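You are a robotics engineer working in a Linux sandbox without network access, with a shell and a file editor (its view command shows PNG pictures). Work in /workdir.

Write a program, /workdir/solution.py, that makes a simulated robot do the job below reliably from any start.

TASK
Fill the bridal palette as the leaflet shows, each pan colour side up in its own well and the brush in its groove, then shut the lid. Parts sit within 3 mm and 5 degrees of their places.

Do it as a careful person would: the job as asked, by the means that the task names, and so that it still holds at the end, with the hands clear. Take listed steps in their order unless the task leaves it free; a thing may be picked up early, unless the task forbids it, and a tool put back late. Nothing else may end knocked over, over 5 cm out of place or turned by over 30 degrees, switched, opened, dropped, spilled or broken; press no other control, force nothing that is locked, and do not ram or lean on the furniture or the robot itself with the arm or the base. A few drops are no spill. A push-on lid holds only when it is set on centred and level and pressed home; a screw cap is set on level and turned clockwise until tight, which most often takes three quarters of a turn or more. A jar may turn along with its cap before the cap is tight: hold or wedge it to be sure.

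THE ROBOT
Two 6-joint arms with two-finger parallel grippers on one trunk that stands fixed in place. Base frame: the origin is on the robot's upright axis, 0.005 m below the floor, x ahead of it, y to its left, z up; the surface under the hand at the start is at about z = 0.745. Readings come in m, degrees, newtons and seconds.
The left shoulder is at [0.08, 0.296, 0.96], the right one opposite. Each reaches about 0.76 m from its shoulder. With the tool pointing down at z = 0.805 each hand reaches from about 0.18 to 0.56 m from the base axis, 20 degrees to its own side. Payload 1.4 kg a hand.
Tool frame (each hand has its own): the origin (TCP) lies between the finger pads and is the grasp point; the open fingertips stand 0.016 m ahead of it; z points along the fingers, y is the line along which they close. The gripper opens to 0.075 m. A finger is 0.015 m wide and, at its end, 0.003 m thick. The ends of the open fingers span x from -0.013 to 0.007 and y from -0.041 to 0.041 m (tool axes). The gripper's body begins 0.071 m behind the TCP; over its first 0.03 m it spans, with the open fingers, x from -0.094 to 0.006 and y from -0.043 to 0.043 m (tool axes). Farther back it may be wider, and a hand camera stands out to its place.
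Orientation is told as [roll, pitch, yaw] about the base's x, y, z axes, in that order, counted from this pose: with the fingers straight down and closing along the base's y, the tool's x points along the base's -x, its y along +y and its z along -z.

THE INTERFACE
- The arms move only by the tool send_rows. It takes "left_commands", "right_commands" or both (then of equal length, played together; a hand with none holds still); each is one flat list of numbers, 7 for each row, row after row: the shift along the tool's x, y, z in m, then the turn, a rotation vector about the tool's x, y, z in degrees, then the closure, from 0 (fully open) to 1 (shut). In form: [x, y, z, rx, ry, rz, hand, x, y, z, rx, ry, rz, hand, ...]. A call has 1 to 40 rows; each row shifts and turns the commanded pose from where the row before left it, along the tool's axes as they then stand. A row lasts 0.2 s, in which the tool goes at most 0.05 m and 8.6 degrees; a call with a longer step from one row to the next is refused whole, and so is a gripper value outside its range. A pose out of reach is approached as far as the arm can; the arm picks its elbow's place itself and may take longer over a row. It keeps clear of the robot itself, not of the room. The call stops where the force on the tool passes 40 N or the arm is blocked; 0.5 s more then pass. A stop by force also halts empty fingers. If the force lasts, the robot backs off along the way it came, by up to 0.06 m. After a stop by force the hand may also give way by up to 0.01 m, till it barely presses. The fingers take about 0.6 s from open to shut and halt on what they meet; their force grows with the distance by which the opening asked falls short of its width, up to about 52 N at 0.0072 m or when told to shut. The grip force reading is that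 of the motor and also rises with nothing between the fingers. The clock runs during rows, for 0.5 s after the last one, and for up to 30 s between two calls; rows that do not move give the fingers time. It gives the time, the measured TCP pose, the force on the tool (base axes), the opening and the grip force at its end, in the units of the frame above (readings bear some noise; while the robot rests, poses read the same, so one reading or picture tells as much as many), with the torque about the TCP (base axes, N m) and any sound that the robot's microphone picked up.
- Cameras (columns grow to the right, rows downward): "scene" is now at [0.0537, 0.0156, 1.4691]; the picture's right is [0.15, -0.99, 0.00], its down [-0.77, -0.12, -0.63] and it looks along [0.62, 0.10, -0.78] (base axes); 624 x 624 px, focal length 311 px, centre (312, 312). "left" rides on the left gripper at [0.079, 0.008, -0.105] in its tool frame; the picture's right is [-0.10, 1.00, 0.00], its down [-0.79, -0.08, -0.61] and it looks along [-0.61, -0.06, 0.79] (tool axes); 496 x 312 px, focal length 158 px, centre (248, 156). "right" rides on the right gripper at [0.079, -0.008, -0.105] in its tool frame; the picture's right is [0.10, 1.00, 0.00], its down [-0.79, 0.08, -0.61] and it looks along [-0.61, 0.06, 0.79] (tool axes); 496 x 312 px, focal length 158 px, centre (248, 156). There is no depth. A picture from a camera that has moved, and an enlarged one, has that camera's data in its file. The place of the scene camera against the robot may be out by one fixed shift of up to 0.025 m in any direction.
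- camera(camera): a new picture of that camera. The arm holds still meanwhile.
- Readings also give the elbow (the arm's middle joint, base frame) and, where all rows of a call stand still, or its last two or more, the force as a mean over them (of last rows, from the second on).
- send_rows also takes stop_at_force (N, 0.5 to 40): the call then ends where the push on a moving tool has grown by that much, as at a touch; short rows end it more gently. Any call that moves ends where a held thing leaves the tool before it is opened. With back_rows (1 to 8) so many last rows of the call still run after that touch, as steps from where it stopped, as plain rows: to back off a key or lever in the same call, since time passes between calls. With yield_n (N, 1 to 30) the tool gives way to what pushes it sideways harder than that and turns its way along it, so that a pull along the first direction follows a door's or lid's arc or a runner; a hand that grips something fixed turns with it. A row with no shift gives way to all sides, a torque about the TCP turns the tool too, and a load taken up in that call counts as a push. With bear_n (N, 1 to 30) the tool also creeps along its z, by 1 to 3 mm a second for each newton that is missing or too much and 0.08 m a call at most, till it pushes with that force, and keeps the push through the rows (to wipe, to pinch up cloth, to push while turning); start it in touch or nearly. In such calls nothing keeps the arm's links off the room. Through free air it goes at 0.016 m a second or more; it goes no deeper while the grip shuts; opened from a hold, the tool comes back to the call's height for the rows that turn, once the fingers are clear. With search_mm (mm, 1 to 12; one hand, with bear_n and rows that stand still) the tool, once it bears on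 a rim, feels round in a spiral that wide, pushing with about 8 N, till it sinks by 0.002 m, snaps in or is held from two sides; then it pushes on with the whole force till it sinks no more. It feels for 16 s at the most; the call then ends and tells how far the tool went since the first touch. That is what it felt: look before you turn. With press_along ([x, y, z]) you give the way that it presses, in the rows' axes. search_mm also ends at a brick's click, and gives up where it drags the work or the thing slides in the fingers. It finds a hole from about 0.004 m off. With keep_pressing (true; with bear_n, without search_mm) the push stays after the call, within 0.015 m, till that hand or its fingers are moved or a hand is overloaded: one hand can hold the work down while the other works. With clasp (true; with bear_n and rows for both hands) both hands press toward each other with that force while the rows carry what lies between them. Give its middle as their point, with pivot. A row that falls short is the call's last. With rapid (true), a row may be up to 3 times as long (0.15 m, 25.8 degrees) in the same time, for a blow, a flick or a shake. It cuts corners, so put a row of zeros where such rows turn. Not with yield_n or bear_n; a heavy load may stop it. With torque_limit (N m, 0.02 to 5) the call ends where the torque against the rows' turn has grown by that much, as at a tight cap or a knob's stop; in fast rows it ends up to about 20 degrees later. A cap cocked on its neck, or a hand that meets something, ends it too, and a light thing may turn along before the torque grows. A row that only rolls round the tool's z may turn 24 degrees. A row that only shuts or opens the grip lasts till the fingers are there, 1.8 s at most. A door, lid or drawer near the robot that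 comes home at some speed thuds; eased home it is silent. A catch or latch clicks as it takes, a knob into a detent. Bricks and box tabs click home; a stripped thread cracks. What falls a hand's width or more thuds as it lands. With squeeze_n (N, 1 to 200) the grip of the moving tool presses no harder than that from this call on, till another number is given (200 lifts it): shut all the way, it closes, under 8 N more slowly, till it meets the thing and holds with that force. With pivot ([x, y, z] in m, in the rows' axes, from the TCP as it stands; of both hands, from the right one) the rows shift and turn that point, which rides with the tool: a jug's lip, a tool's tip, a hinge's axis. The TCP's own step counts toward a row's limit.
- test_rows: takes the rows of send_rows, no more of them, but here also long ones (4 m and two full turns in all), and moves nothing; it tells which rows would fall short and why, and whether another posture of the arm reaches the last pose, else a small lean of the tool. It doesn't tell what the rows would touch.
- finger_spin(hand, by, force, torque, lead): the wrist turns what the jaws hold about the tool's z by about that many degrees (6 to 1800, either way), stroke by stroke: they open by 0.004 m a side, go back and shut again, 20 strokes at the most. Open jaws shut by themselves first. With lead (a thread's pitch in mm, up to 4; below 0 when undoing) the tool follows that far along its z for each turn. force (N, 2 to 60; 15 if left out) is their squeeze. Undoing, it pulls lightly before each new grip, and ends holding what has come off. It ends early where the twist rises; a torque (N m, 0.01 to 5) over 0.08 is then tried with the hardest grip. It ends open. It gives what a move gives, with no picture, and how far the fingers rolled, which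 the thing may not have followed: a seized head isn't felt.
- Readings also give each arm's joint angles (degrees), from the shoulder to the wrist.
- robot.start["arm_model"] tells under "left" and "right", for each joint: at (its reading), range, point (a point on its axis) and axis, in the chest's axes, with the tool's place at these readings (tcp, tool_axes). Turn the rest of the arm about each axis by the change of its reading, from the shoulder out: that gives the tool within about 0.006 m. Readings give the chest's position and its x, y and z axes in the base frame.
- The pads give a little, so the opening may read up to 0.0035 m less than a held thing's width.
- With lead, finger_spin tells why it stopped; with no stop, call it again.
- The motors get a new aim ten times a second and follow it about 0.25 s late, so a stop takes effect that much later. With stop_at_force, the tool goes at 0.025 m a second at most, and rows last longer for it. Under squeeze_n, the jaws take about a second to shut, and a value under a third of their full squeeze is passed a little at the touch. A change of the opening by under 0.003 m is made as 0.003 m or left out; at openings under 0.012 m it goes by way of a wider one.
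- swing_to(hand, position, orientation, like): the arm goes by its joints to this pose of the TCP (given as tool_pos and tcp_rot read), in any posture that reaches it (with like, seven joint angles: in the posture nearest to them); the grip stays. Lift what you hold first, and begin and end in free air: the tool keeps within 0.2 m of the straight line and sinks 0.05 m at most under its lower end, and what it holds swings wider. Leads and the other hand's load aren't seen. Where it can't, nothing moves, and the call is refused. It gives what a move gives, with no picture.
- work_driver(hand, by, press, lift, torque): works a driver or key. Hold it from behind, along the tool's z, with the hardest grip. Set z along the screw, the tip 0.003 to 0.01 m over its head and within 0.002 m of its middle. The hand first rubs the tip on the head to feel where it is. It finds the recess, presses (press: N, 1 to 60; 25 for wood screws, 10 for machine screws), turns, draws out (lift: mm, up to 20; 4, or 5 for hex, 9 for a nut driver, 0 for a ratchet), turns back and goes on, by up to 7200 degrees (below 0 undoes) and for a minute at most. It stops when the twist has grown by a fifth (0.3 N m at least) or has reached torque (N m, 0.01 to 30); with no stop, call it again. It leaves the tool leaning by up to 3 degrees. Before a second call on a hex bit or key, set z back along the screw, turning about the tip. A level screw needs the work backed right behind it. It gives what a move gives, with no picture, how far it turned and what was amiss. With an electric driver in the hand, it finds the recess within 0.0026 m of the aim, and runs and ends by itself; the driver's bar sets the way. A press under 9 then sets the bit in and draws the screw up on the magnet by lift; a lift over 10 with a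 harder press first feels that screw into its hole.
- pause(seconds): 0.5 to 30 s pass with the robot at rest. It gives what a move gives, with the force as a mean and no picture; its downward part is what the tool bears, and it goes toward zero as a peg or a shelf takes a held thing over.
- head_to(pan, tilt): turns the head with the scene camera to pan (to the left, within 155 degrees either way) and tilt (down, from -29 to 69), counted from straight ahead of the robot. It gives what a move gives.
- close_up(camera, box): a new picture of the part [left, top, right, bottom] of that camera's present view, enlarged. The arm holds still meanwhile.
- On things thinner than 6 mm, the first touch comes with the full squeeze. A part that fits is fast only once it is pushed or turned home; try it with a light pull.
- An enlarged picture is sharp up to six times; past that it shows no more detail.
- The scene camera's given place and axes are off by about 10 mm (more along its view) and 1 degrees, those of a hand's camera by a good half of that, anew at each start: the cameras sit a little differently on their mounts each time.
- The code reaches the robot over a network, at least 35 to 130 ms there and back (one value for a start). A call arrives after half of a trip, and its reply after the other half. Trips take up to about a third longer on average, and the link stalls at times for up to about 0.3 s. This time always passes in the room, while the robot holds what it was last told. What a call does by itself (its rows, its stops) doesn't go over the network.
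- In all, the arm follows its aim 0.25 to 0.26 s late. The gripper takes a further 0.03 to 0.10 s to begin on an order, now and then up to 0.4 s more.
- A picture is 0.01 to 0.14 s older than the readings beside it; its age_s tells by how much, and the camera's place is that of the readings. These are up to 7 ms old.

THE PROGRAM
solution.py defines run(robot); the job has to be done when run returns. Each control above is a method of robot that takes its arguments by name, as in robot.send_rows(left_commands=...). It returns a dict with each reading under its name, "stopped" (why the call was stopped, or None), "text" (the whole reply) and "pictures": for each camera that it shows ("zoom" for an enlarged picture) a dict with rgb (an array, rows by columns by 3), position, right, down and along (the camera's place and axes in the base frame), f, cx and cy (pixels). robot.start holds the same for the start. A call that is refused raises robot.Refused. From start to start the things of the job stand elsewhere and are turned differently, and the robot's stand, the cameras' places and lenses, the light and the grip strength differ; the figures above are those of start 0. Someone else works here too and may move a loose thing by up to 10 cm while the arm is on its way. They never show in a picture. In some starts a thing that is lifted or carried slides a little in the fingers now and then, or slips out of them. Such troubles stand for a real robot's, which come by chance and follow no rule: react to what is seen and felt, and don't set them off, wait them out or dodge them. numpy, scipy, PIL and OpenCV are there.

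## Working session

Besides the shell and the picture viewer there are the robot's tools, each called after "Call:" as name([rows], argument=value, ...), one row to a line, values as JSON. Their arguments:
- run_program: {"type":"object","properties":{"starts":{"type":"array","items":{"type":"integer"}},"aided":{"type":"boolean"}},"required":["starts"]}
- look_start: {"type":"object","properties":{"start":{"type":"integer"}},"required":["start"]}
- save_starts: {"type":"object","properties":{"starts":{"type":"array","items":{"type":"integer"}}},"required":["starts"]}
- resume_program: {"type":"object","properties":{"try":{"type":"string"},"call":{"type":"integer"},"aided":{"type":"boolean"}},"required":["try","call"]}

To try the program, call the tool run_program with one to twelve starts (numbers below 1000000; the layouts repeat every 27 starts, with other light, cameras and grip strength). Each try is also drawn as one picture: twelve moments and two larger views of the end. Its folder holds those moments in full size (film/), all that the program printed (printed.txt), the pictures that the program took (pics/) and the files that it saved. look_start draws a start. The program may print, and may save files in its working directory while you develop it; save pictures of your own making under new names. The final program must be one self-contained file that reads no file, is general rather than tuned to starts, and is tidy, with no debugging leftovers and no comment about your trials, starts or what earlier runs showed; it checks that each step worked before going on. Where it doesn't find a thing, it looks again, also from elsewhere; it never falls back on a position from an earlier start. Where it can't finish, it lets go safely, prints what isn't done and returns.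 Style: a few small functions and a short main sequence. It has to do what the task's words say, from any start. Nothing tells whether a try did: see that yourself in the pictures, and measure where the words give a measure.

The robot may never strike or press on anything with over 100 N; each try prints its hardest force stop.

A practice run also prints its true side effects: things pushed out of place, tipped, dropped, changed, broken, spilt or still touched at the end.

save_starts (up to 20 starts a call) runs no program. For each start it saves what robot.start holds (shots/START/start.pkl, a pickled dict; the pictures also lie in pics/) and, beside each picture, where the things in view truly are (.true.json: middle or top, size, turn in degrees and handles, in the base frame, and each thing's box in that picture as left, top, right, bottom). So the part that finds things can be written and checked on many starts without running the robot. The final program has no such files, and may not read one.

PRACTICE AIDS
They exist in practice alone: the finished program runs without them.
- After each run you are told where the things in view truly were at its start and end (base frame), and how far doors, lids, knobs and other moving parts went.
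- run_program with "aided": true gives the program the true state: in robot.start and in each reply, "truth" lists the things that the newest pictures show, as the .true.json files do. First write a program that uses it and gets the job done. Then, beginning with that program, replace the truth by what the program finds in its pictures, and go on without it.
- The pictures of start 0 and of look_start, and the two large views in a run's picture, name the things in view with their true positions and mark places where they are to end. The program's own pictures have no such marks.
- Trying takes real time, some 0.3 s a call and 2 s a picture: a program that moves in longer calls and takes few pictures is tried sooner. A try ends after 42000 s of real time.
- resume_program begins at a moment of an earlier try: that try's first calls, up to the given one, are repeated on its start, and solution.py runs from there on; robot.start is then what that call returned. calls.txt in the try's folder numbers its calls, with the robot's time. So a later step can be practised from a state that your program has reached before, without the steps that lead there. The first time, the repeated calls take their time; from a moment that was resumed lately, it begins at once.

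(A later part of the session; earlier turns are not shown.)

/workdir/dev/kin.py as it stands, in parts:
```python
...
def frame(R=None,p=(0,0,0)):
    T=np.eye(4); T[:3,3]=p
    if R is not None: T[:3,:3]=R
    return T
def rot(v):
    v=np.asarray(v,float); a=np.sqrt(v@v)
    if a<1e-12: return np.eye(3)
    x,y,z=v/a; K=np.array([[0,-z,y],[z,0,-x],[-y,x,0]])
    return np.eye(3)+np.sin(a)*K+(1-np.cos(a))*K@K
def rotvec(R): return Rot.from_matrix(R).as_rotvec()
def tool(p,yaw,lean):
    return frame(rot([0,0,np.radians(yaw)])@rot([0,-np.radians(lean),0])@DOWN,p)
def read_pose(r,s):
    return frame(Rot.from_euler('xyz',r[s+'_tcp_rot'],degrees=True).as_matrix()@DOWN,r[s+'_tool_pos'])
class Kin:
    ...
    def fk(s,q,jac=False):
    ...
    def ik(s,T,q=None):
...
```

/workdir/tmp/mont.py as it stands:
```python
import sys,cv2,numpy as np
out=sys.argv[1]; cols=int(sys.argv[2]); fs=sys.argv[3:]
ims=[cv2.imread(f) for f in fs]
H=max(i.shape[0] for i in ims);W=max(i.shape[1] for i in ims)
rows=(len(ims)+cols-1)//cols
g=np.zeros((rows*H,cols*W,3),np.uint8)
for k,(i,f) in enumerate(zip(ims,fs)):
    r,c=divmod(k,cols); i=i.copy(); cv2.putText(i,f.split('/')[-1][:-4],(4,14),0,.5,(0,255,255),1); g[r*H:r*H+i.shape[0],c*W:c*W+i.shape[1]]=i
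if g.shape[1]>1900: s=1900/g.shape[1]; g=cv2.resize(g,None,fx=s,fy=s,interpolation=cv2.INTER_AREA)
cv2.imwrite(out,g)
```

View /workdir/tmp/a.png

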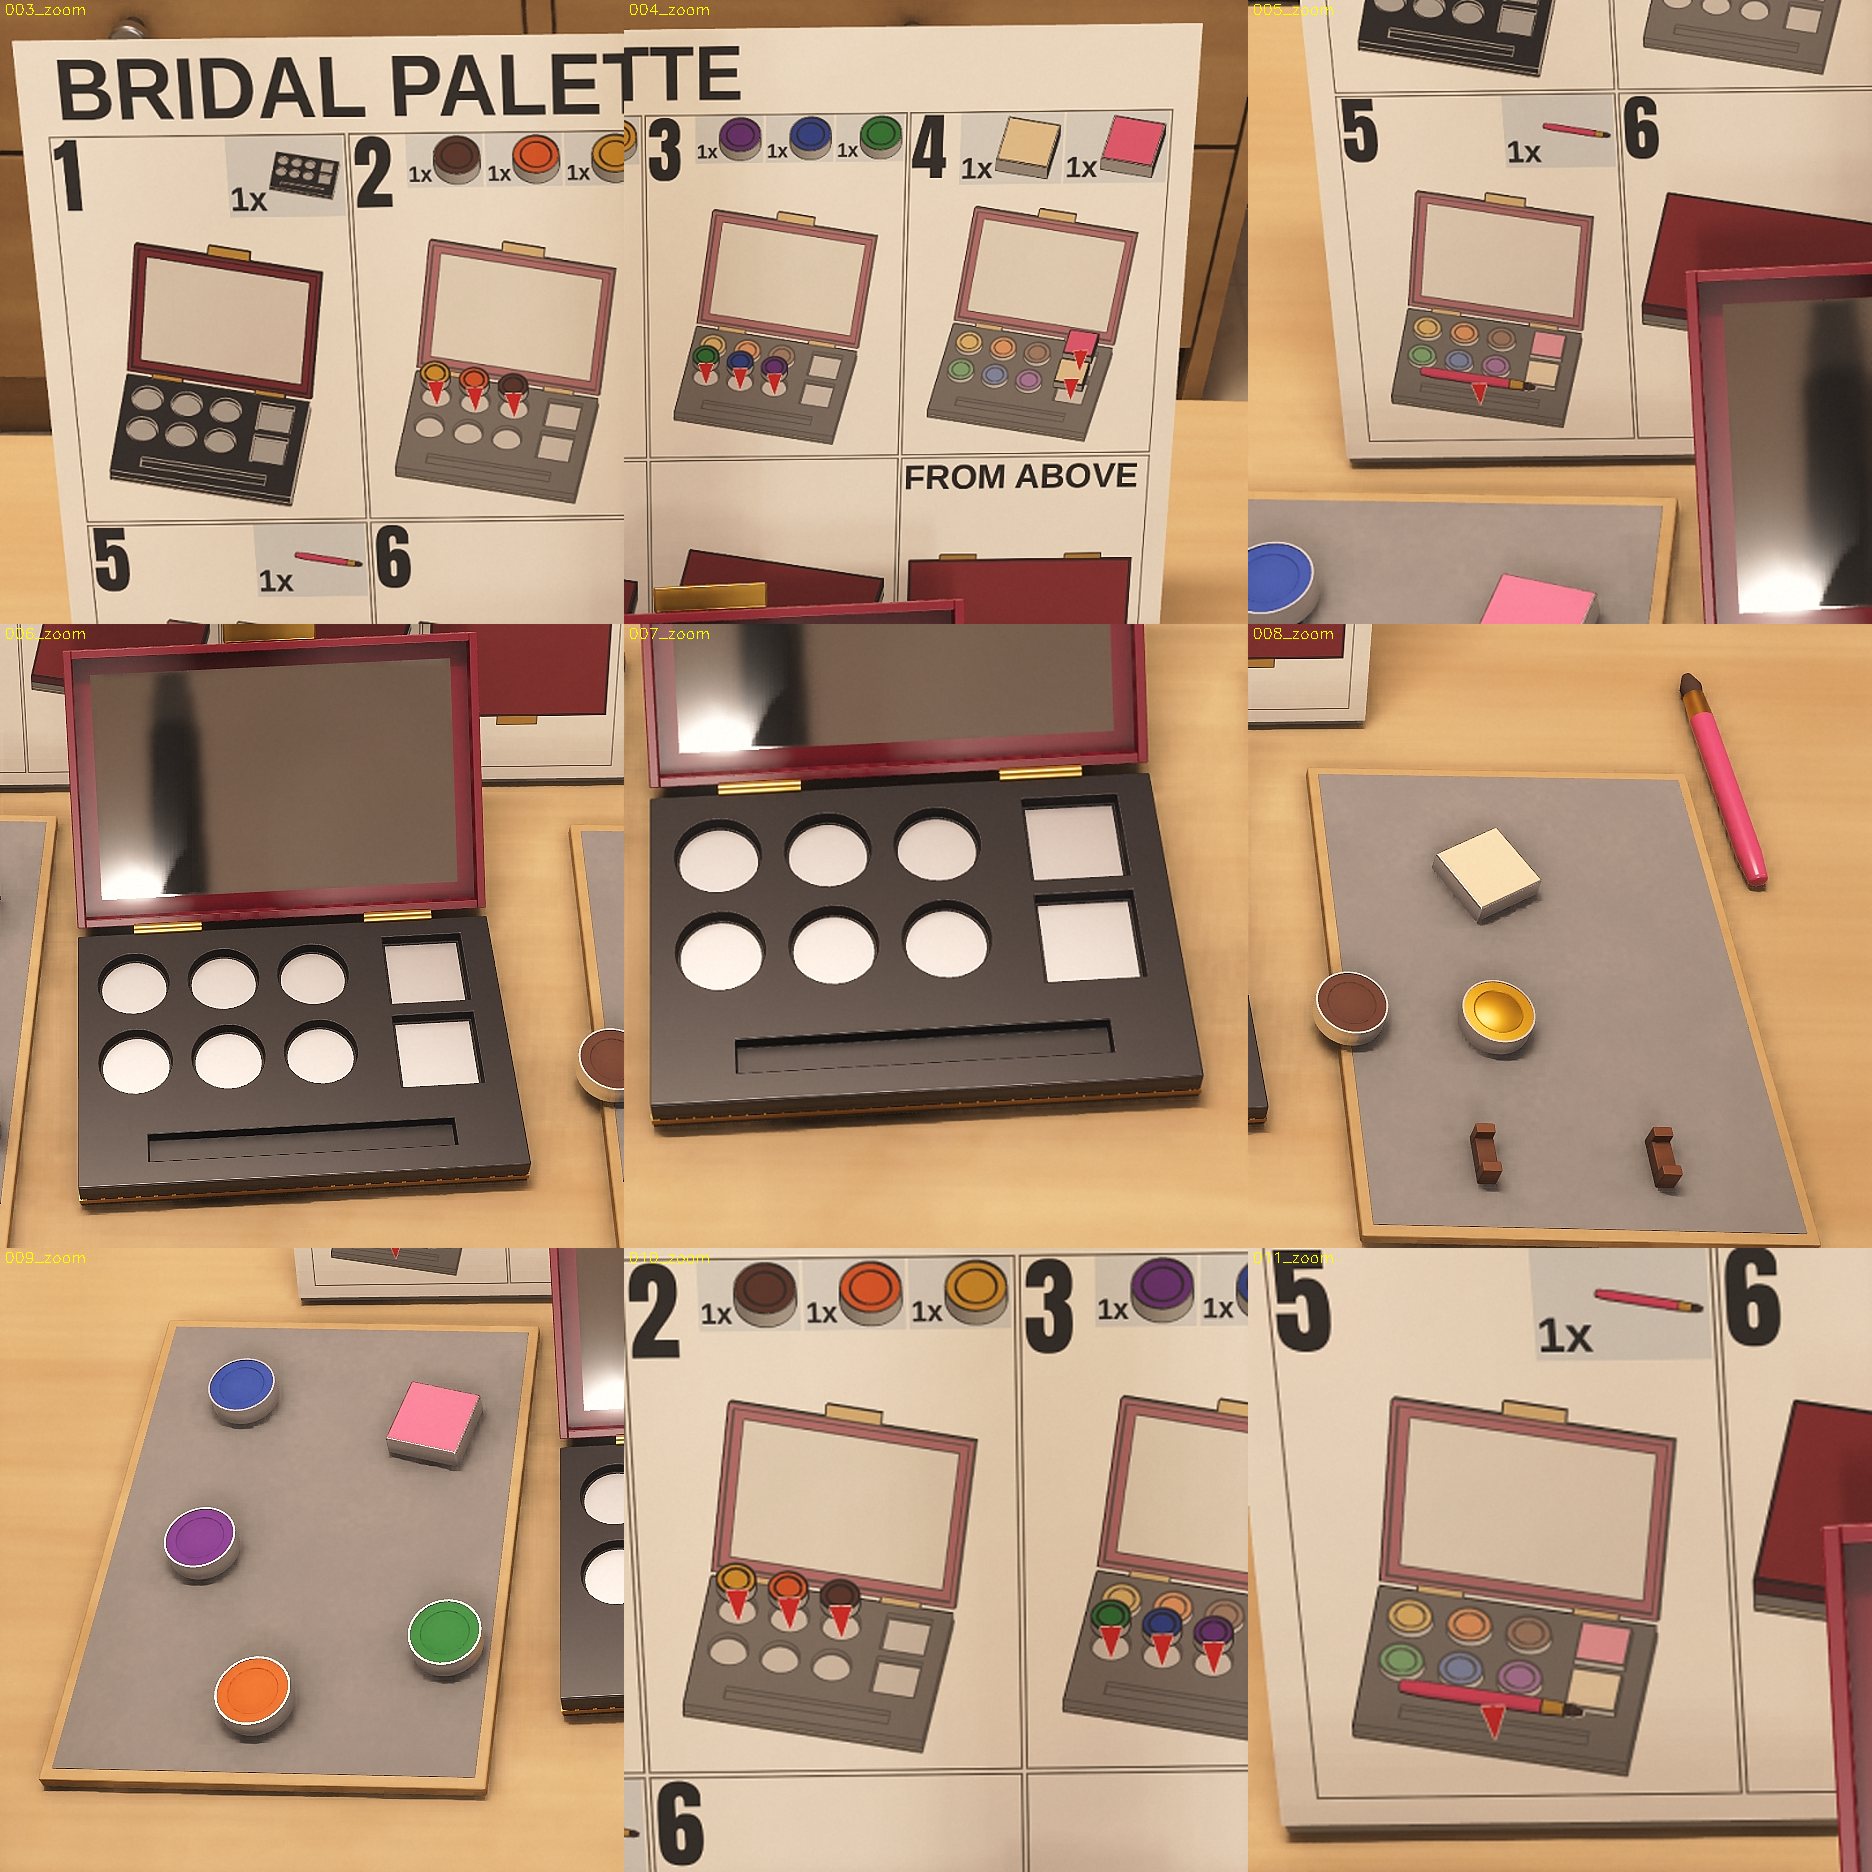

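```bash
cd /workdir; sed -i 's/g.shape\[1\]>1900: s=1900/g.shape[1]>1500: s=1500/' tmp/mont.py; rm tmp/a.png; P=runs/005_start0/pics; python3 tmp/mont.py tmp/a.png 3 $P/004*.png $P/007*.png $P/008*.png $P/009*.png $P/021*.png $P/079*.png; cat $P/008_zoom.json;  cat $P/021_zoom.json; python3 -c "
import cv2
for n in ('008','021'): print(cv2.imread('$P/'+n+'_zoom.png').shape)"
```

```text
{"position": [0.3681, -0.0333, 0.8905], "right": [-0.582, 0.8128, -0.027], "down": [0.4259, 0.3329, 0.8413], "along": [0.6927, 0.4781, -0.5399], "f": 307.1, "cx": 248.0, "cy": 148.2, "age_s": 0.038}{"position": [0.3734, -0.0309, 0.8874], "right": [-0.5787, 0.8152, -0.0259], "down": [0.4156, 0.3221, 0.8507], "along": [0.7018, 0.4815, -0.5251], "f": 307.1, "cx": 248.0, "cy": 167.7, "age_s": 0.037}(312, 496, 3)
(312, 496, 3)
```

View /workdir/tmp/a.png

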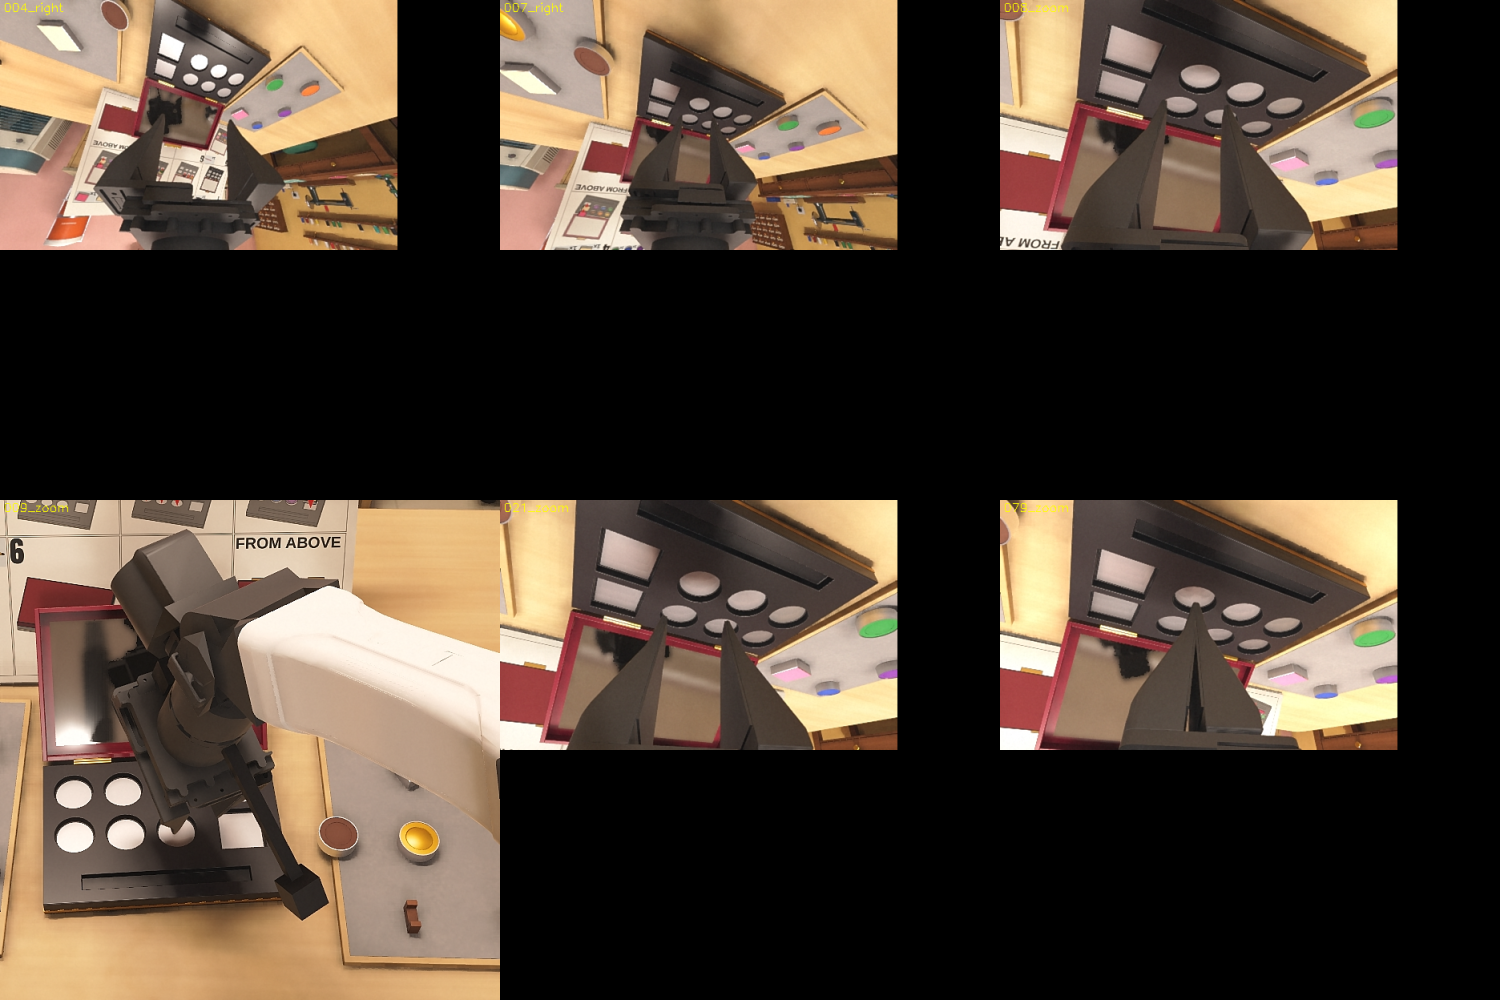

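```bash
cd /workdir; cat > dev/exp2.py <<'E'
import pickle
class A:
    def __init__(s,robot,side):
        s.robot=robot;s.side=side;s.K=Kin(robot.start,side);s.r=robot.start;s.cmd=read_pose(s.r,side);s.g=0;s.log=[]
    def send(s,Ts,tag,qc=None):
        rows=[]
        for T in Ts:
            D=np.linalg.inv(s.cmd)@T; rows+=[*D[:3,3],*np.degrees(rotvec(D[:3,:3])),s.g]; s.cmd=T
        s.r=s.robot.send_rows(**{s.side+'_commands':[float(x) for x in rows]})
        s.log.append((tag,qc,read_pose(s.r,s.side),s.r[s.side+'_joint angles'],s.r[s.side+'_contact_force'],s.r[s.side+'_torque'],s.r['time']))
    def go(s,T,n=12):
        rv=rotvec(s.cmd[:3,:3].T@T[:3,:3]); d=T[:3,3]-s.cmd[:3,3]
        s.send([frame(s.cmd[:3,:3]@rot(rv*i/n),s.cmd[:3,3]+d*i/n) for i in range(1,n+1)],'go',s.K.ik(T))
    def q(s,qs,tag): s.send([s.K.fk(q) for q in qs],tag,qs[-1].copy())
def run(robot):
    R=A(robot,'right'); T=tool([.55,-.3,.89],0,20); R.go(T); q0=R.K.ik(T); q=q0.copy()
    sg=np.radians([1,1,-1,1,1,1.])
    for st,n in ((.1,25),(-.1,50),(.3,17),(-.6,9),(.6,9)):
        for i in range(n): q=q+sg*st; R.q([q],f'ramp{st}')
    rng=np.random.default_rng(0); amp=np.radians([.6,2,-1.6,1.1,.9,1.1])
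    for i in range(10):
        q=q0+np.radians(rng.uniform(-1,1,6))
        R.q([q]+[q+amp*(1-k/16)*(-1)**k for k in range(12)]+[q],'dith')
    for i in range(10):
        q=q0+np.radians(rng.uniform(-1,1,6))
        R.q([q]+[q+amp*(1-k/16)*(-1)**k for k in range(12) for _ in (0,1)]+[q],'dith2')
    for i in range(10):
        q=q0+np.radians(rng.uniform(-.5,.5,6))
        R.q([q-2*amp]*3+[q-amp*k for k in (1.3,.8,.4,.15,0,0)],'rep')
    pickle.dump((R.log,robot.start['arm_model'],robot.start['chest position']),open('log.pkl','wb'))
E
cat dev/kin.py dev/exp2.py > solution.py
```

```text
(no output)
```

Call:
run_program(starts=[0,1,2])

```text
start 0: the program ran to its end; ended at 201 s after 141 calls; force stops 0; side effects: none; picture: runs/006_start0/film.png
truly, at the start (base frame, m): bridal palette middle [0.478, 0.057, 0.753], turned -78.0 degrees; eyeshadow pan middle [0.494, -0.151, 0.759], turned 118.0 degrees; eyeshadow pan middle [0.377, 0.271, 0.759], turned -7.0 degrees; eyeshadow pan middle [0.489, -0.086, 0.759], turned 84.0 degrees; eyeshadow pan middle [0.417, 0.196, 0.759], turned 32.0 degrees; eyeshadow pan middle [0.535, 0.327, 0.759], turned -83.0 degrees; eyeshadow pan middle [0.448, 0.319, 0.759], turned 84.0 degrees; blusher pan middle [0.529, 0.23, 0.759], turned 84.0 degrees; highlighter pan middle [0.574, -0.149, 0.759], turned -55.0 degrees; eyeshadow brush middle [0.658, -0.27, 0.751], turned 9.0 degrees; pan board middle [0.466, 0.274, 0.749], turned -83.0 degrees; palette lid middle [0.6, 0.083, 0.803], turned to 135.0 degrees (shut 0.0, open 135.0); brush board middle [0.52, -0.173, 0.755], turned -83.0 degrees
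truly, at the end (base frame, m): bridal palette middle [0.478, 0.057, 0.753], turned -78.0 degrees; eyeshadow pan middle [0.494, -0.151, 0.759], turned 118.0 degrees; eyeshadow pan middle [0.377, 0.271, 0.759], turned -7.0 degrees; eyeshadow pan middle [0.489, -0.086, 0.759], turned 84.0 degrees; eyeshadow pan middle [0.417, 0.196, 0.759], turned 32.0 degrees; eyeshadow pan middle [0.535, 0.327, 0.759], turned -83.0 degrees; eyeshadow pan middle [0.448, 0.319, 0.759], turned 84.0 degrees; blusher pan middle [0.529, 0.23, 0.759], turned 84.0 degrees; highlighter pan middle [0.574, -0.149, 0.759], turned -55.0 degrees; eyeshadow brush middle [0.658, -0.27, 0.751], turned 9.0 degrees; brush board middle [0.52, -0.173, 0.755], turned -83.0 degrees; pan board middle [0.466, 0.274, 0.749], turned -83.0 degrees; palette lid middle [0.6, 0.083, 0.803], turned to 135.0 degrees (shut 0.0, open 135.0)
truly, parts that move: palette lid turns from 0 (shut) to 135 (open) degrees: 135 at the start, 135 to 135 on the way, 135 at the end

start 1: the program ran to its end; ended at 214 s after 141 calls; force stops 0; side effects: none; picture: runs/006_start1/film.png
truly, at the start (base frame, m): bridal palette middle [0.464, 0.073, 0.74], turned -90.0 degrees; eyeshadow pan middle [0.422, -0.1, 0.746], turned 166.0 degrees; eyeshadow pan middle [0.455, 0.299, 0.746], turned -177.0 degrees; eyeshadow pan middle [0.49, -0.154, 0.746], turned -165.0 degrees; eyeshadow pan middle [0.396, 0.267, 0.746], turned -49.0 degrees; eyeshadow pan middle [0.565, 0.248, 0.746], turned 45.0 degrees; eyeshadow pan middle [0.402, 0.215, 0.746], turned -84.0 degrees; blusher pan middle [0.46, 0.354, 0.746], turned -18.0 degrees; highlighter pan middle [0.624, -0.071, 0.746], turned -121.0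 degrees; eyeshadow brush middle [0.514, -0.274, 0.738], turned 171.0 degrees; pan board middle [0.48, 0.296, 0.736], turned -84.0 degrees; brush board middle [0.531, -0.151, 0.742], turned -84.0 degrees; palette lid middle [0.588, 0.073, 0.79], turned to 135.0 degrees (shut 0.0, open 135.0)
truly, at the end (base frame, m): bridal palette middle [0.464, 0.073, 0.74], turned -90.0 degrees; eyeshadow pan middle [0.422, -0.1, 0.746], turned 166.0 degrees; eyeshadow pan middle [0.455, 0.299, 0.746], turned -177.0 degrees; eyeshadow pan middle [0.49, -0.154, 0.746], turned -165.0 degrees; eyeshadow pan middle [0.396, 0.267, 0.746], turned -49.0 degrees; eyeshadow pan middle [0.565, 0.248, 0.746], turned 45.0 degrees; eyeshadow pan middle [0.402, 0.215, 0.746], turned -84.0 degrees; blusher pan middle [0.46, 0.354, 0.746], turned -18.0 degrees; highlighter pan middle [0.624, -0.071, 0.746], turned -121.0 degrees; eyeshadow brush middle [0.514, -0.274, 0.738], turned 171.0 degrees; brush board middle [0.531, -0.151, 0.742], turned -84.0 degrees; pan board middle [0.48, 0.296, 0.736], turned -84.0 degrees; palette lid middle [0.588, 0.073, 0.79], turned to 135.0 degrees (shut 0.0, open 135.0)
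truly, parts that move: palette lid turns from 0 (shut) to 135 (open) degrees: 135 at the start, 135 to 135 on the way, 135 at the end

start 2: the program ran to its end; ended at 218 s after 141 calls; force stops 0; side effects: none; picture: runs/006_start2/film.png
truly, at the start (base frame, m): bridal palette middle [0.55, -0.003, 0.758], turned -88.0 degrees; eyeshadow pan middle [0.69, -0.223, 0.764], turned 65.0 degrees; eyeshadow pan middle [0.63, 0.277, 0.764], turned -179.0 degrees; eyeshadow pan middle [0.522, -0.33, 0.764], turned 71.0 degrees; eyeshadow pan middle [0.577, 0.146, 0.764], turned -150.0 degrees; eyeshadow pan middle [0.555, 0.257, 0.764], turned -70.0 degrees; eyeshadow pan middle [0.512, 0.146, 0.764], turned -47.0 degrees; blusher pan middle [0.663, 0.192, 0.764], turned -16.0 degrees; highlighter pan middle [0.605, -0.261, 0.764], turned 72.0 degrees; eyeshadow brush middle [0.537, -0.215, 0.763], turned 87.0 degrees; brush board middle [0.594, -0.242, 0.76], turned -92.0 degrees
truly, at the end (base frame, m): bridal palette middle [0.55, -0.003, 0.758], turned -88.0 degrees; eyeshadow pan middle [0.69, -0.223, 0.764], turned 65.0 degrees; eyeshadow pan middle [0.63, 0.277, 0.764], turned -179.0 degrees; eyeshadow pan middle [0.522, -0.33, 0.764], turned 71.0 degrees; eyeshadow pan middle [0.577, 0.146, 0.764], turned -150.0 degrees; eyeshadow pan middle [0.555, 0.257, 0.764], turned -70.0 degrees; eyeshadow pan middle [0.512, 0.146, 0.764], turned -47.0 degrees; blusher pan middle [0.663, 0.192, 0.764], turned -16.0 degrees; highlighter pan middle [0.605, -0.261, 0.764], turned 72.0 degrees; eyeshadow brush middle [0.537, -0.215, 0.763], turned 87.0 degrees; brush board middle [0.594, -0.242, 0.76], turned -92.0 degrees; palette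 lid middle [0.674, 0.001, 0.808], turned to 135.0 degrees (shut 0.0, open 135.0); palette leaflet middle [0.845, -0.006, 0.882], turned -93.0 degrees
truly, parts that move: palette lid turns from 0 (shut) to 135 (open) degrees: 135 at the start, 135 to 135 on the way, 135 at the end
```

```bash
cd /workdir; python3 -c "import matplotlib; print(matplotlib.__version__)"; cat > tmp/an.py <<'E'
import sys,pickle; sys.path.insert(0,'dev')
from kin import *
import cv2
np.set_printoptions(precision=2,suppress=True,linewidth=200)
img=np.full((750,1500,3),255,np.uint8)
for n in range(3):
    log,m,c=pickle.load(open(f'runs/006_start{n}/log.pkl','rb'))
    K=Kin({'arm_model':m,'chest position':c},'right')
    Q=[];C=[];mis=[]
    for tag,qc,M,qr,F,tq,t in log:
        q=np.radians(qr)[[0,1,3,4,5,6]]; T,J=K.fk(q,True); e=M[:3,3]-T[:3,3]; mis.append(e)
        q=q+np.linalg.pinv(J[:3])@e
        Q.append(np.degrees(q));C.append(np.degrees(qc))
    Q=np.array(Q);C=np.array(C);tags=np.array([l[0] for l in log])
    print('mis',np.mean(mis,0)*1000,np.std(mis,0)*1000, 'start',m['right']['at'])
    for tg in ('dith','dith2','rep'):
        k=tags==tg; E=(Q-C)[k]; P=np.array([(l[2][:3,3]-K.fk(l[1])[:3,3])*1000 for l in log if l[0]==tg])
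        print(tg,E.mean(0),E.std(0),'mm',P.mean(0),P.std(0))
    for j in range(6):
        k=[i for i,t in enumerate(tags) if t.startswith('ramp')]
        x=250*j+125+(C[k,j]-C[0,j])*40; y=250*n+125-(Q-C)[k,j]*60
        cv2.line(img,(250*j,250*n+125),(250*j+240,250*n+125),(200,200,200))
        for d in (-60,60): cv2.line(img,(250*j,250*n+125+d),(250*j+240,250*n+125+d),(230,230,230))
        for i in range(1,len(k)):
            col={'0.1':(0,0,0),'0.3':(0,0,255),'0.6':(255,0,0)}[tags[k[i]][-3:]]
            cv2.line(img,(int(x[i-1]),int(y[i-1])),(int(x[i]),int(y[i])),col,1,cv2.LINE_AA)
cv2.imwrite('tmp/a.png',img)
E
python3 tmp/an.py
```

```text
mis [ 0.05 -0.11  0.07] [0.23 0.29 0.3 ] start [-20.22, 7.08, 0.0, 102.29, 71.13, 90.71, -19.47]
dith [ 0.11  0.64 -0.06  0.03  0.32  0.18] [0.14 0.52 0.14 0.27 0.21 0.24] mm [-0.63  0.19 -4.98] [1.24 1.44 4.  ]
dith2 [ 0.04  0.24  0.26 -0.13  0.06 -0.06] [0.04 0.12 0.17 0.09 0.03 0.09] mm [-1.01  0.14 -3.2 ] [0.62 0.34 1.35]
rep [-0.36 -1.28  1.1  -0.99 -0.76 -0.82] [0.08 0.1  0.17 0.15 0.12 0.13] mm [ 0.61 -1.53  5.62] [0.44 0.48 0.67]
mis [ 0.09 -0.03 -0.03] [0.23 0.26 0.3 ] start [-20.4, 25.18, 0.0, 80.49, 73.81, 90.47, -19.83]
dith [ 0.09  0.67 -0.13  0.02  0.27  0.03] [0.16 0.52 0.21 0.25 0.21 0.08] mm [-0.28  0.01 -4.85] [1.58 1.62 4.92]
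dith2 [ 0.05  0.38  0.03 -0.04  0.04 -0.07] [0.08 0.14 0.19 0.11 0.12 0.07] mm [-0.46  0.21 -3.27] [0.48 0.5  1.48]
rep [-0.38 -1.19  0.86 -0.68 -0.75 -0.64] [0.07 0.21 0.24 0.21 0.11 0.12] mm [ 0.29 -1.59  5.87] [0.3  0.48 0.74]
mis [-0.07  0.09 -0.15] [0.2  0.29 0.27] start [-29.02, 6.43, 0.0, 101.35, 72.47, 90.25, -28.54]
dith [-0.02  0.59 -0.27  0.33  0.13 -0.04] [0.16 0.5  0.2  0.19 0.19 0.09] mm [-0.82 -0.52 -3.7 ] [1.27 1.53 4.39]
dith2 [ 0.01  0.68 -0.32  0.37 -0.03 -0.14] [0.1  0.15 0.33 0.19 0.05 0.11] mm [-0.99  0.02 -4.24] [0.75 0.92 0.99]
rep [-0.42 -1.07  0.52 -0.37 -0.78 -0.69] [0.05 0.23 0.35 0.28 0.14 0.08] mm [ 0.42 -1.88  6.34] [0.51 0.38 0.87]Traceback (most recent call last):
  File "<string>", line 1, in <module>
    import matplotlib; print(matplotlib.__version__)
    ^^^^^^^^^^^^^^^^^
ModuleNotFoundError: No module named 'matplotlib'
```

View /workdir/tmp/a.png

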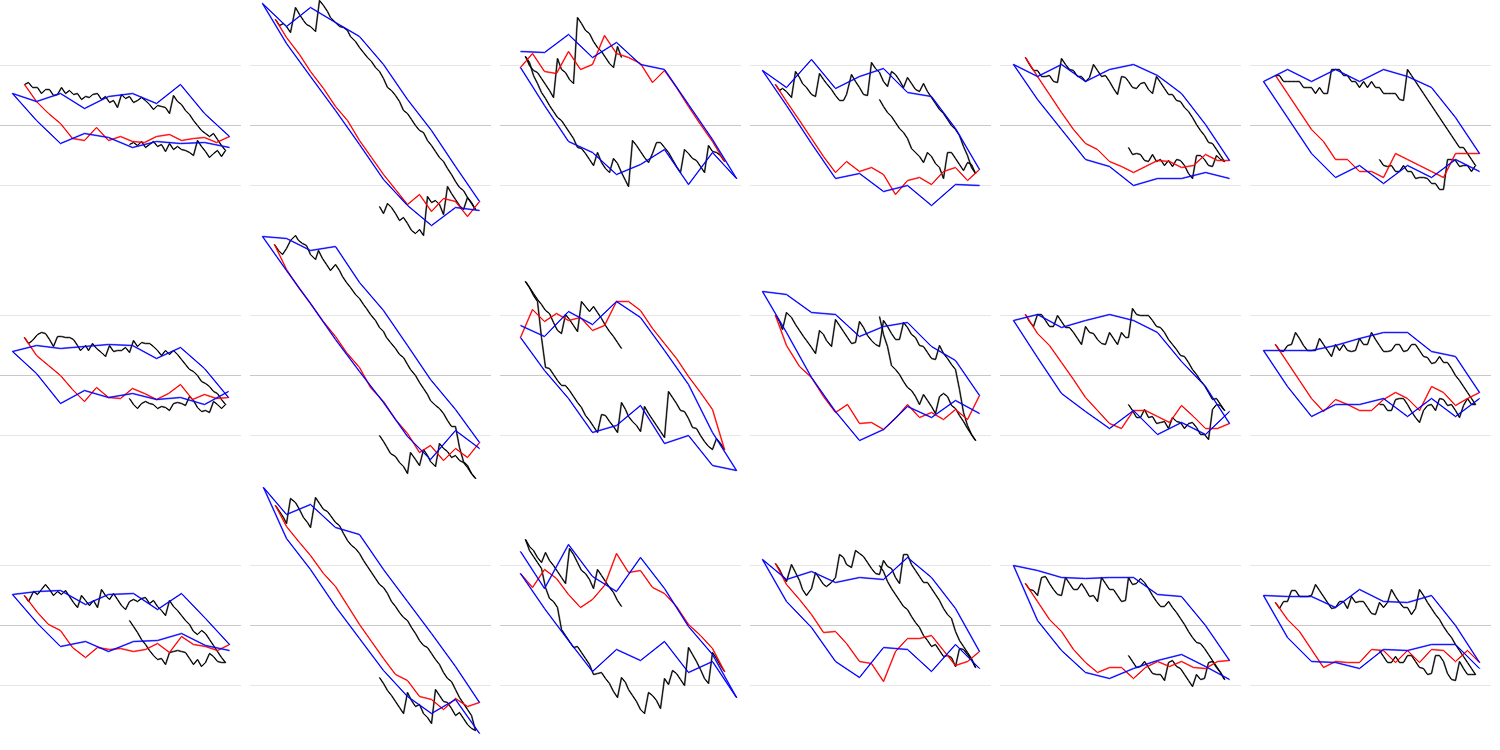

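```bash
cd /workdir
cat > tmp/g.py <<'E'
import sys,pickle,json; sys.path.insert(0,'dev')
from kin import *
import cv2
im=cv2.imread('runs/004_start0/pics/007_zoom.png'); c=json.load(open('runs/004_start0/pics/007_zoom.json'))
K=np.array([[c['f'],0,c['cx']],[0,c['f'],c['cy']],[0,0,1]])
px=np.array([[650.5,799],[1149,773],[1202,1075],[651,1105]])-624.
X=np.array([[-98,66,0],[98,66,0],[98,-66,0],[-98,-66,0.]])
ok,r,t=cv2.solvePnP(X,px,K,None,flags=cv2.SOLVEPNP_IPPE); r,t=cv2.solvePnPRefineLM(X,px,K,None,r,t)
print(cv2.projectPoints(X,r,t,K,None)[0][:,0]-px,t)
S=6
gx,gy=np.meshgrid(np.arange(-105*S,105*S)/S,np.arange(80*S,-80*S,-1)/S)
uv=cv2.projectPoints(np.stack([gx,gy,0*gx],-1).reshape(-1,3),r,t,K,None)[0].reshape(*gx.shape,2).astype(np.float32)
o=cv2.remap(im,uv[...,0],uv[...,1],cv2.INTER_CUBIC); o=(255*(o/255)**.6).astype(np.uint8)
for x in range(-100,101,10):
    cv2.putText(o,str(x),((x+105)*S-10,12),0,.4,(255,255,0))
    for y in range(-70,71,10): cv2.circle(o,((x+105)*S,(80-y)*S),1,(0,255,0),-1)
for y in range(-70,71,10): cv2.putText(o,str(y),(0,(80-y)*S+4),0,.4,(255,0,0))
cv2.imwrite('tmp/a.png',o)
E
python3 tmp/g.py
```

```text
[[ 0.51577355 -0.30788633]
 [-0.41825136  0.16342568]
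 [ 0.2628734  -0.19423732]
 [-0.35133589  0.32400759]] [[ 25.20170942]
 [109.18685635]
 [806.64138082]]
```

View /workdir/tmp/a.png

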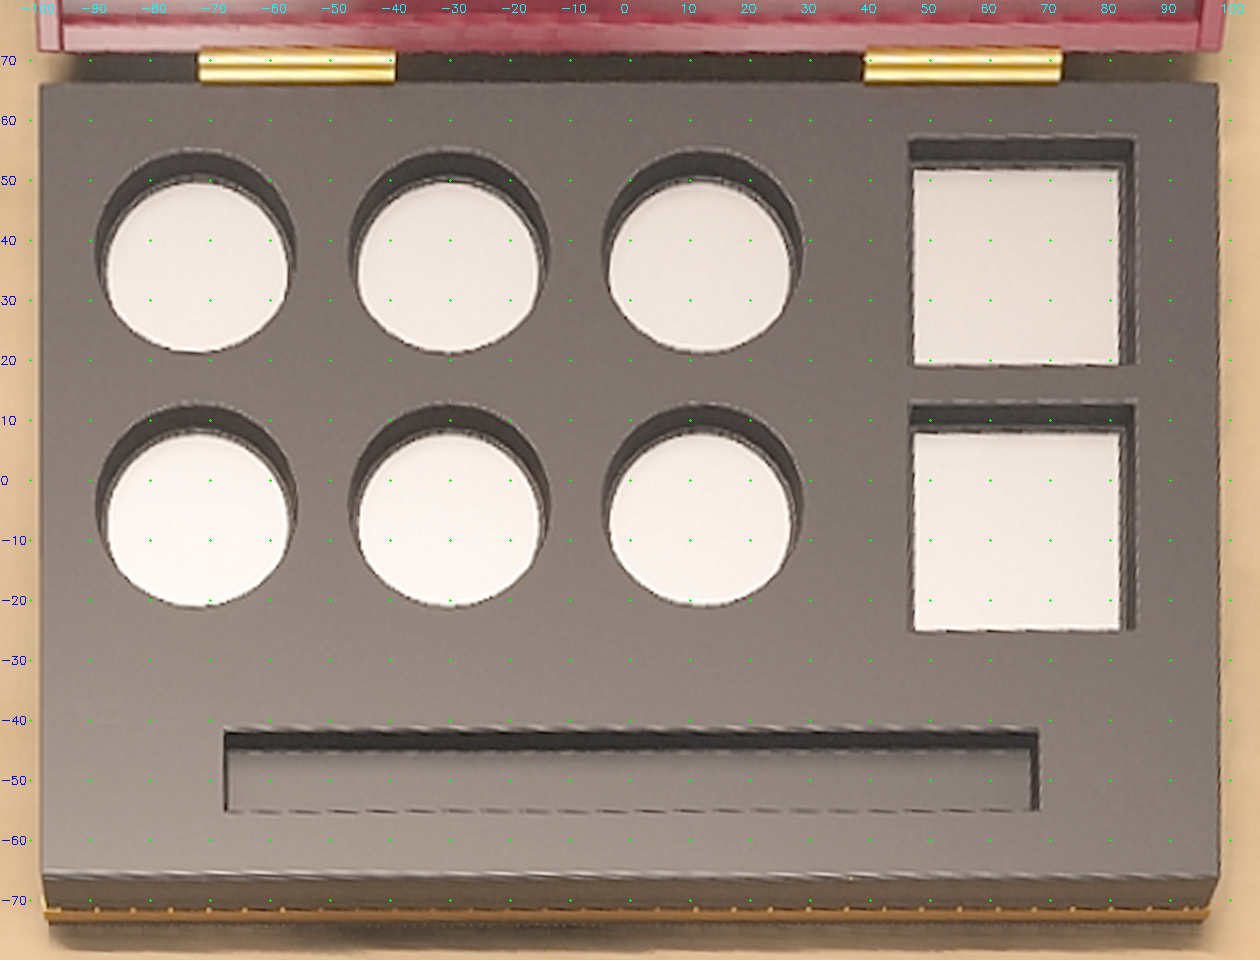

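```bash
cd /workdir
grep -h -o '{"name": "palette leaflet"[^}]*}' shots/13/pics/*.true.json | head -1
python3 - <<'E'
s=open('/workdir/dev/exp1.py').read().split('def run')[0]
s+='''
def zoom(robot,p,w):
    c=robot.start['pictures']['scene']; d=np.array(p)-c['position']; z=d@c['along']
    u=c['cx']+c['f']*(d@c['right'])/z; v=c['cy']+c['f']*(d@c['down'])/z
    return robot.close_up(camera='scene',box=[int(u-w),int(v-w),int(u+w),int(v+w)])
def run(robot):
    L=A(robot,'left');R=A(robot,'right')
    L.go(tool([.28,.3,.84],-60,-10)); R.go(tool([.28,-.3,.84],0,-10))
    for a in (L,R):
        for g in (0,.5):
            a.go(a.cmd,g=g,still=3); robot.close_up(camera=a.side,box=[178,112,318,200])
    L.go(tool([.28,.4,.95],0,0))
    T=tool([.3,-.05,1.0],80,60); T[:3,:3]=T[:3,:3]@rot([0,0,-1.2]); R.go(T,g=0); zoom(robot,[.3,-.07,1.0],50); zoom(robot,[.3,-.13,1.03],110)
    R.go(tool([.28,-.4,.95],0,0))
    P=frame(rot([0,0,np.radians(-78)]),[.478,.057,.761])
    def at(a,r=.115,back=.025,x=-.06):
        a=np.radians(a); return (P@[x,.0685-r*np.cos(a)+back*np.sin(a),r*np.sin(a)+back*np.cos(a),1])[:3]
    def lid():
        r=zoom(robot,[.55,.07,.8],90); print([ (t['name'],t['centre'],t.get('now')) for t in r['truth'] if 'palette' in t['name']])
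    L.go(tool(at(135,.14,.035)+[0,0,.07],-15,42),g=1)
    L.go(tool(at(135,.135,.035),-15,42)); lid()
    for a in (125,115,105): L.go(tool(at(a),-15,38),step=.01,tag=a)
    lid(); L.go(tool(at(120),-15,38),step=.01); lid()
    for a in (105,95,85,75,60,45,30,15):
        L.go(tool(at(a,back=.015),-15,30),step=.01,tag=a); print(L.r['text'][-200:] if 'sound' in L.r['text'] else ''); lid()
    L.go(tool(at(0,back=.03,x=0),-15,20),step=.01)
    for b in (.015,.005,-.005,-.015,-.03):
        L.go(tool(at(0,back=b,x=0),-15,20),step=.005,tag=b); print([k for k in L.r if k not in robot.start],L.r.get('sound'))
    L.go(tool(at(0,back=.06,x=0),-15,20),step=.01); lid()
    L.go(tool(at(0,r=-.025,back=.06,x=0),-15,25)); L.go(tool(at(0,r=-.025,back=.005,x=0),-15,25),step=.01)
    L.go(tool(at(0,r=.09,back=.012,x=0),-15,25),step=.01,tag='drag'); L.go(tool(at(0,r=.08,back=.15,x=0),-15,25)); lid()
'''
open('/workdir/dev/exp3.py','w').write(s)
E
cat dev/kin.py dev/exp3.py > solution.py
```

```text
{"name": "palette leaflet", "centre": [0.767, -0.138, 0.876], "size": [0.42, 0.193, 0.265], "yaw": -95.0, "tilt": 0, "foot_top_z": [0.743, 1.008], "box": [13, 229, 170, 312]}
```

Call:
run_program(starts=[0], aided=true)

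```text
start 0: the program ran to its end; ended at 60 s after 53 calls; force stops 0; side effects: none; picture: runs/007_start0/film.png
truly, at the start (base frame, m): bridal palette middle [0.478, 0.057, 0.753], turned -78.0 degrees; eyeshadow pan middle [0.494, -0.151, 0.759], turned 118.0 degrees; eyeshadow pan middle [0.377, 0.271, 0.759], turned -7.0 degrees; eyeshadow pan middle [0.489, -0.086, 0.759], turned 84.0 degrees; eyeshadow pan middle [0.417, 0.196, 0.759], turned 32.0 degrees; eyeshadow pan middle [0.535, 0.327, 0.759], turned -83.0 degrees; eyeshadow pan middle [0.448, 0.319, 0.759], turned 84.0 degrees; blusher pan middle [0.529, 0.23, 0.759], turned 84.0 degrees; highlighter pan middle [0.574, -0.149, 0.759], turned -55.0 degrees; eyeshadow brush middle [0.658, -0.27, 0.751], turned 9.0 degrees; pan board middle [0.466, 0.274, 0.749], turned -83.0 degrees; palette lid middle [0.6, 0.083, 0.803], turned to 135.0 degrees (shut 0.0, open 135.0); brush board middle [0.52, -0.173, 0.755], turned -83.0 degrees
truly, at the end (base frame, m): bridal palette middle [0.386, -0.001, 0.759], turned -53.0 degrees; eyeshadow pan middle [0.494, -0.152, 0.759], turned 118.0 degrees; eyeshadow pan middle [0.377, 0.271, 0.759], turned -7.0 degrees; eyeshadow pan middle [0.489, -0.087, 0.759], turned 84.0 degrees; eyeshadow pan middle [0.417, 0.196, 0.759], turned 32.0 degrees; eyeshadow pan middle [0.535, 0.327, 0.759], turned -83.0 degrees; eyeshadow pan middle [0.448, 0.319, 0.759], turned 84.0 degrees; blusher pan middle [0.529, 0.23, 0.759], turned 84.0 degrees; highlighter pan middle [0.573, -0.15, 0.759], turned -55.0 degrees; eyeshadow brush middle [0.658, -0.27, 0.751], turned 9.0 degrees; palette lid middle [0.488, 0.077, 0.797], turned to 135.0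 degrees (shut 0.0, open 135.0); pan board middle [0.466, 0.274, 0.749], turned -83.0 degrees; brush board middle [0.52, -0.174, 0.755], turned -83.0 degrees; palette leaflet middle [0.741, 0.134, 0.877], turned -79.0 degrees
truly, parts that move: palette lid turns from 0 (shut) to 135 (open) degrees: 135 at the start, 133.2 to 135 on the way, 135 at the end
 [0.731, 0.13, 0.877], None)]
15 41.9 err mm [-0.9  2.  -0.4] dq [-0.37  0.16 -0.5   1.14 -0.61 -0.49] q [28.8, 27.1, 0.0, 115.5, 8.9, 96.5, 11.9] F [2.5, -0.2, 0.4] 0.0 None

[('bridal palette', [0.429, 0.025, 0.753], None), ('palette lid', [0.54, 0.079, 0.804], 133.4), ('palette leaflet', [0.731, 0.13, 0.877], None)]
 43.9 err mm [4.2 0.2 6.5] dq [-0.3  -1.37  1.09 -1.57 -0.14 -0.78] q [34.5, 39.7, 0.0, 94.0, 25.6, 96.5, 18.0] F [-4.0, 3.2, 1.4] 0.0 None
0.015 45.2 err mm [1.3 1.7 8.5] dq [-0.25 -1.34  0.28  0.5  -0.09 -0.49] q [34.5, 41.4, 0.0, 94.0, 25.1, 96.5, 18.2] F [-2.0, 1.4, 1.4] 0.0 None
["left joints allow a turn about the tool's z of"] None
0.005 46.4 err mm [ 2.8  0.6 12.2] dq [-0.25 -1.63 -0.15  1.01 -0.08 -0.42] q [34.6, 42.4, 0.0, 94.0, 23.9, 96.5, 18.3] F [-0.7, 0.9, 3.4] 0.0 None
["left joints allow a turn about the tool's z of"] None
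-0.005 47.5 err mm [ 2.8  0.5 21.7] dq [-0.24 -2.83 -0.51  2.57 -0.08 -0.41] q [34.6, 42.5, 0.0, 94.0, 23.9, 96.5, 18.3] F [-1.9, 2.0, 8.1] 0.0 None
["left joints allow a turn about the tool's z of"] None
-0.015 48.6 err mm [ 2.7  0.3 31.3] dq [-0.21 -4.09 -0.79  4.11 -0.07 -0.38] q [34.6, 42.5, 0.0, 94.0, 23.8, 96.6, 18.3] F [-4.4, 3.9, 14.4] 0.0 None
["left joints allow a turn about the tool's z of"] None
-0.03 50.0 err mm [ 2.7  0.2 45.5] dq [-0.2  -6.05 -1.03  6.31 -0.07 -0.37] q [34.6, 42.6, 0.0, 94.0, 23.7, 96.6, 18.3] F [-8.5, 6.6, 20.6] 0.0 None
["left joints allow a turn about the tool's z of"] None
 52.3 err mm [ -2.3   4.9 -13.7] dq [-0.35  1.22  1.19 -1.4  -0.14 -0.5 ] q [34.5, 39.2, 0.0, 91.7, 31.2, 96.5, 18.2] F [-0.2, 0.2, -3.3] 0.0 None
[('bridal palette', [0.429, 0.026, 0.753], None), ('palette lid', [0.54, 0.079, 0.804], 133.6), ('palette leaflet', [0.731, 0.13, 0.877], None)]
 54.0 err mm [ 0.  -5.  11.7] dq [ 0.36 -1.81  1.13 -0.76 -0.16  0.76] q [24.6, 57.1, 0.0, 54.8, 42.0, 93.7, 9.1] F [-8.3, 2.0, 0.0] 0.0 None
 55.8 err mm [11.  -3.8 23.8] dq [-0.04 -1.97 -0.93 -0.1   0.3   0.28] q [24.2, 61.0, 0.0, 57.7, 33.5, 94.2, 8.6] F [-0.3, 0.3, 3.1] 0.0 None
drag 58.7 err mm [12.9 -0.   3.7] dq [-0.59  0.4  -1.15 -1.19  0.54 -0.7 ] q [32.5, 43.6, 0.0, 93.8, 16.8, 98.1, 15.8] F [3.4, -2.4, 1.7] 0.0 None
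 60.3 err mm [  1.9  -4.6 -10.8] dq [ 0.32  0.93  1.1  -2.44  0.03  0.42] q [32.5, 34.4, 0.0, 78.6, 42.5, 97.2, 16.1] F [0.1, -0.6, -1.6] 0.0 None
[('bridal palette', [0.386, -0.001, 0.759], None), ('palette lid', [0.488, 0.077, 0.797], 135.0), ('palette leaflet', [0.741, 0.134, 0.877], None)]
```

```bash
cd /workdir; sed -E 's/dq .* F /F /; s/\(.palette leaflet.*//' runs/007_start0/printed.txt | grep -v '^$' | sed -n 10,32p; P=runs/007_start0/pics; python3 tmp/mont.py tmp/a.png 3 $(ls $P/*zoom.png | sed -n '5,9p;12p'); python3 tmp/mont.py tmp/b.png 2 $(ls $P/*zoom.png | head -4)
```

```text
 24.9 err mm [-6.   3.   3.5] F [-6.7, 1.1, -1.6] 0.0 None
 26.0 err mm [-1.8  3.3 10. ] F [0.7, 0.3, 1.7] 0.0 None
[('bridal palette', [0.478, 0.057, 0.753], None), 
125 27.4 err mm [14.9  4.9  0. ] F [7.7, -2.0, 0.3] 0.0 None
115 28.5 err mm [ 8.5  6.2 -9.1] F [6.6, -0.5, -1.4] 0.0 None
105 29.7 err mm [ 6.8  6.  -8.7] F [7.3, -0.8, 0.5] 0.0 None
[('bridal palette', [0.449, 0.035, 0.753], None), ('palette lid', [0.564, 0.077, 0.804], 133.4), 
 31.1 err mm [-2.2 -1.1  5.8] F [-7.6, 1.0, -0.7] 0.0 None
[('bridal palette', [0.449, 0.035, 0.753], None), ('palette lid', [0.564, 0.077, 0.804], 133.4), 
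105 32.7 err mm [ 8.3  5.8 -3.9] F [-1.2, 1.2, -1.0] 0.0 None
[('bridal palette', [0.446, 0.033, 0.753], None), ('palette lid', [0.56, 0.077, 0.805], 133.2), 
95 33.9 err mm [10.   5.4 -4.8] F [8.5, -1.0, 1.3] 0.0 None
[('bridal palette', [0.437, 0.027, 0.753], None), ('palette lid', [0.549, 0.077, 0.805], 133.2), 
85 35.1 err mm [ 8.4  3.9 -4.5] F [5.3, -0.9, -0.8] 0.0 None
[('bridal palette', [0.429, 0.025, 0.753], None), ('palette lid', [0.54, 0.079, 0.804], 133.4), 
75 36.3 err mm [ -1.3   4.3 -11.7] F [5.9, -2.5, 0.4] 0.0 None
[('bridal palette', [0.429, 0.025, 0.753], None), ('palette lid', [0.54, 0.079, 0.804], 133.4), 
60 37.7 err mm [ -2.8   2.3 -10.4] F [4.9, -0.8, -1.0] 0.0 None
[('bridal palette', [0.429, 0.025, 0.753], None), ('palette lid', [0.54, 0.079, 0.804], 133.4), 
45 39.1 err mm [-3.3  2.4 -9.8] F [6.3, -1.1, -1.3] 0.0 None
[('bridal palette', [0.429, 0.025, 0.753], None), ('palette lid', [0.54, 0.079, 0.804], 133.4), 
30 40.5 err mm [-3.9  3.5 -9.6] F [5.0, -1.3, -2.2] 0.0 None
[('bridal palette', [0.429, 0.025, 0.753], None), ('palette lid', [0.54, 0.079, 0.804], 133.4), 
```

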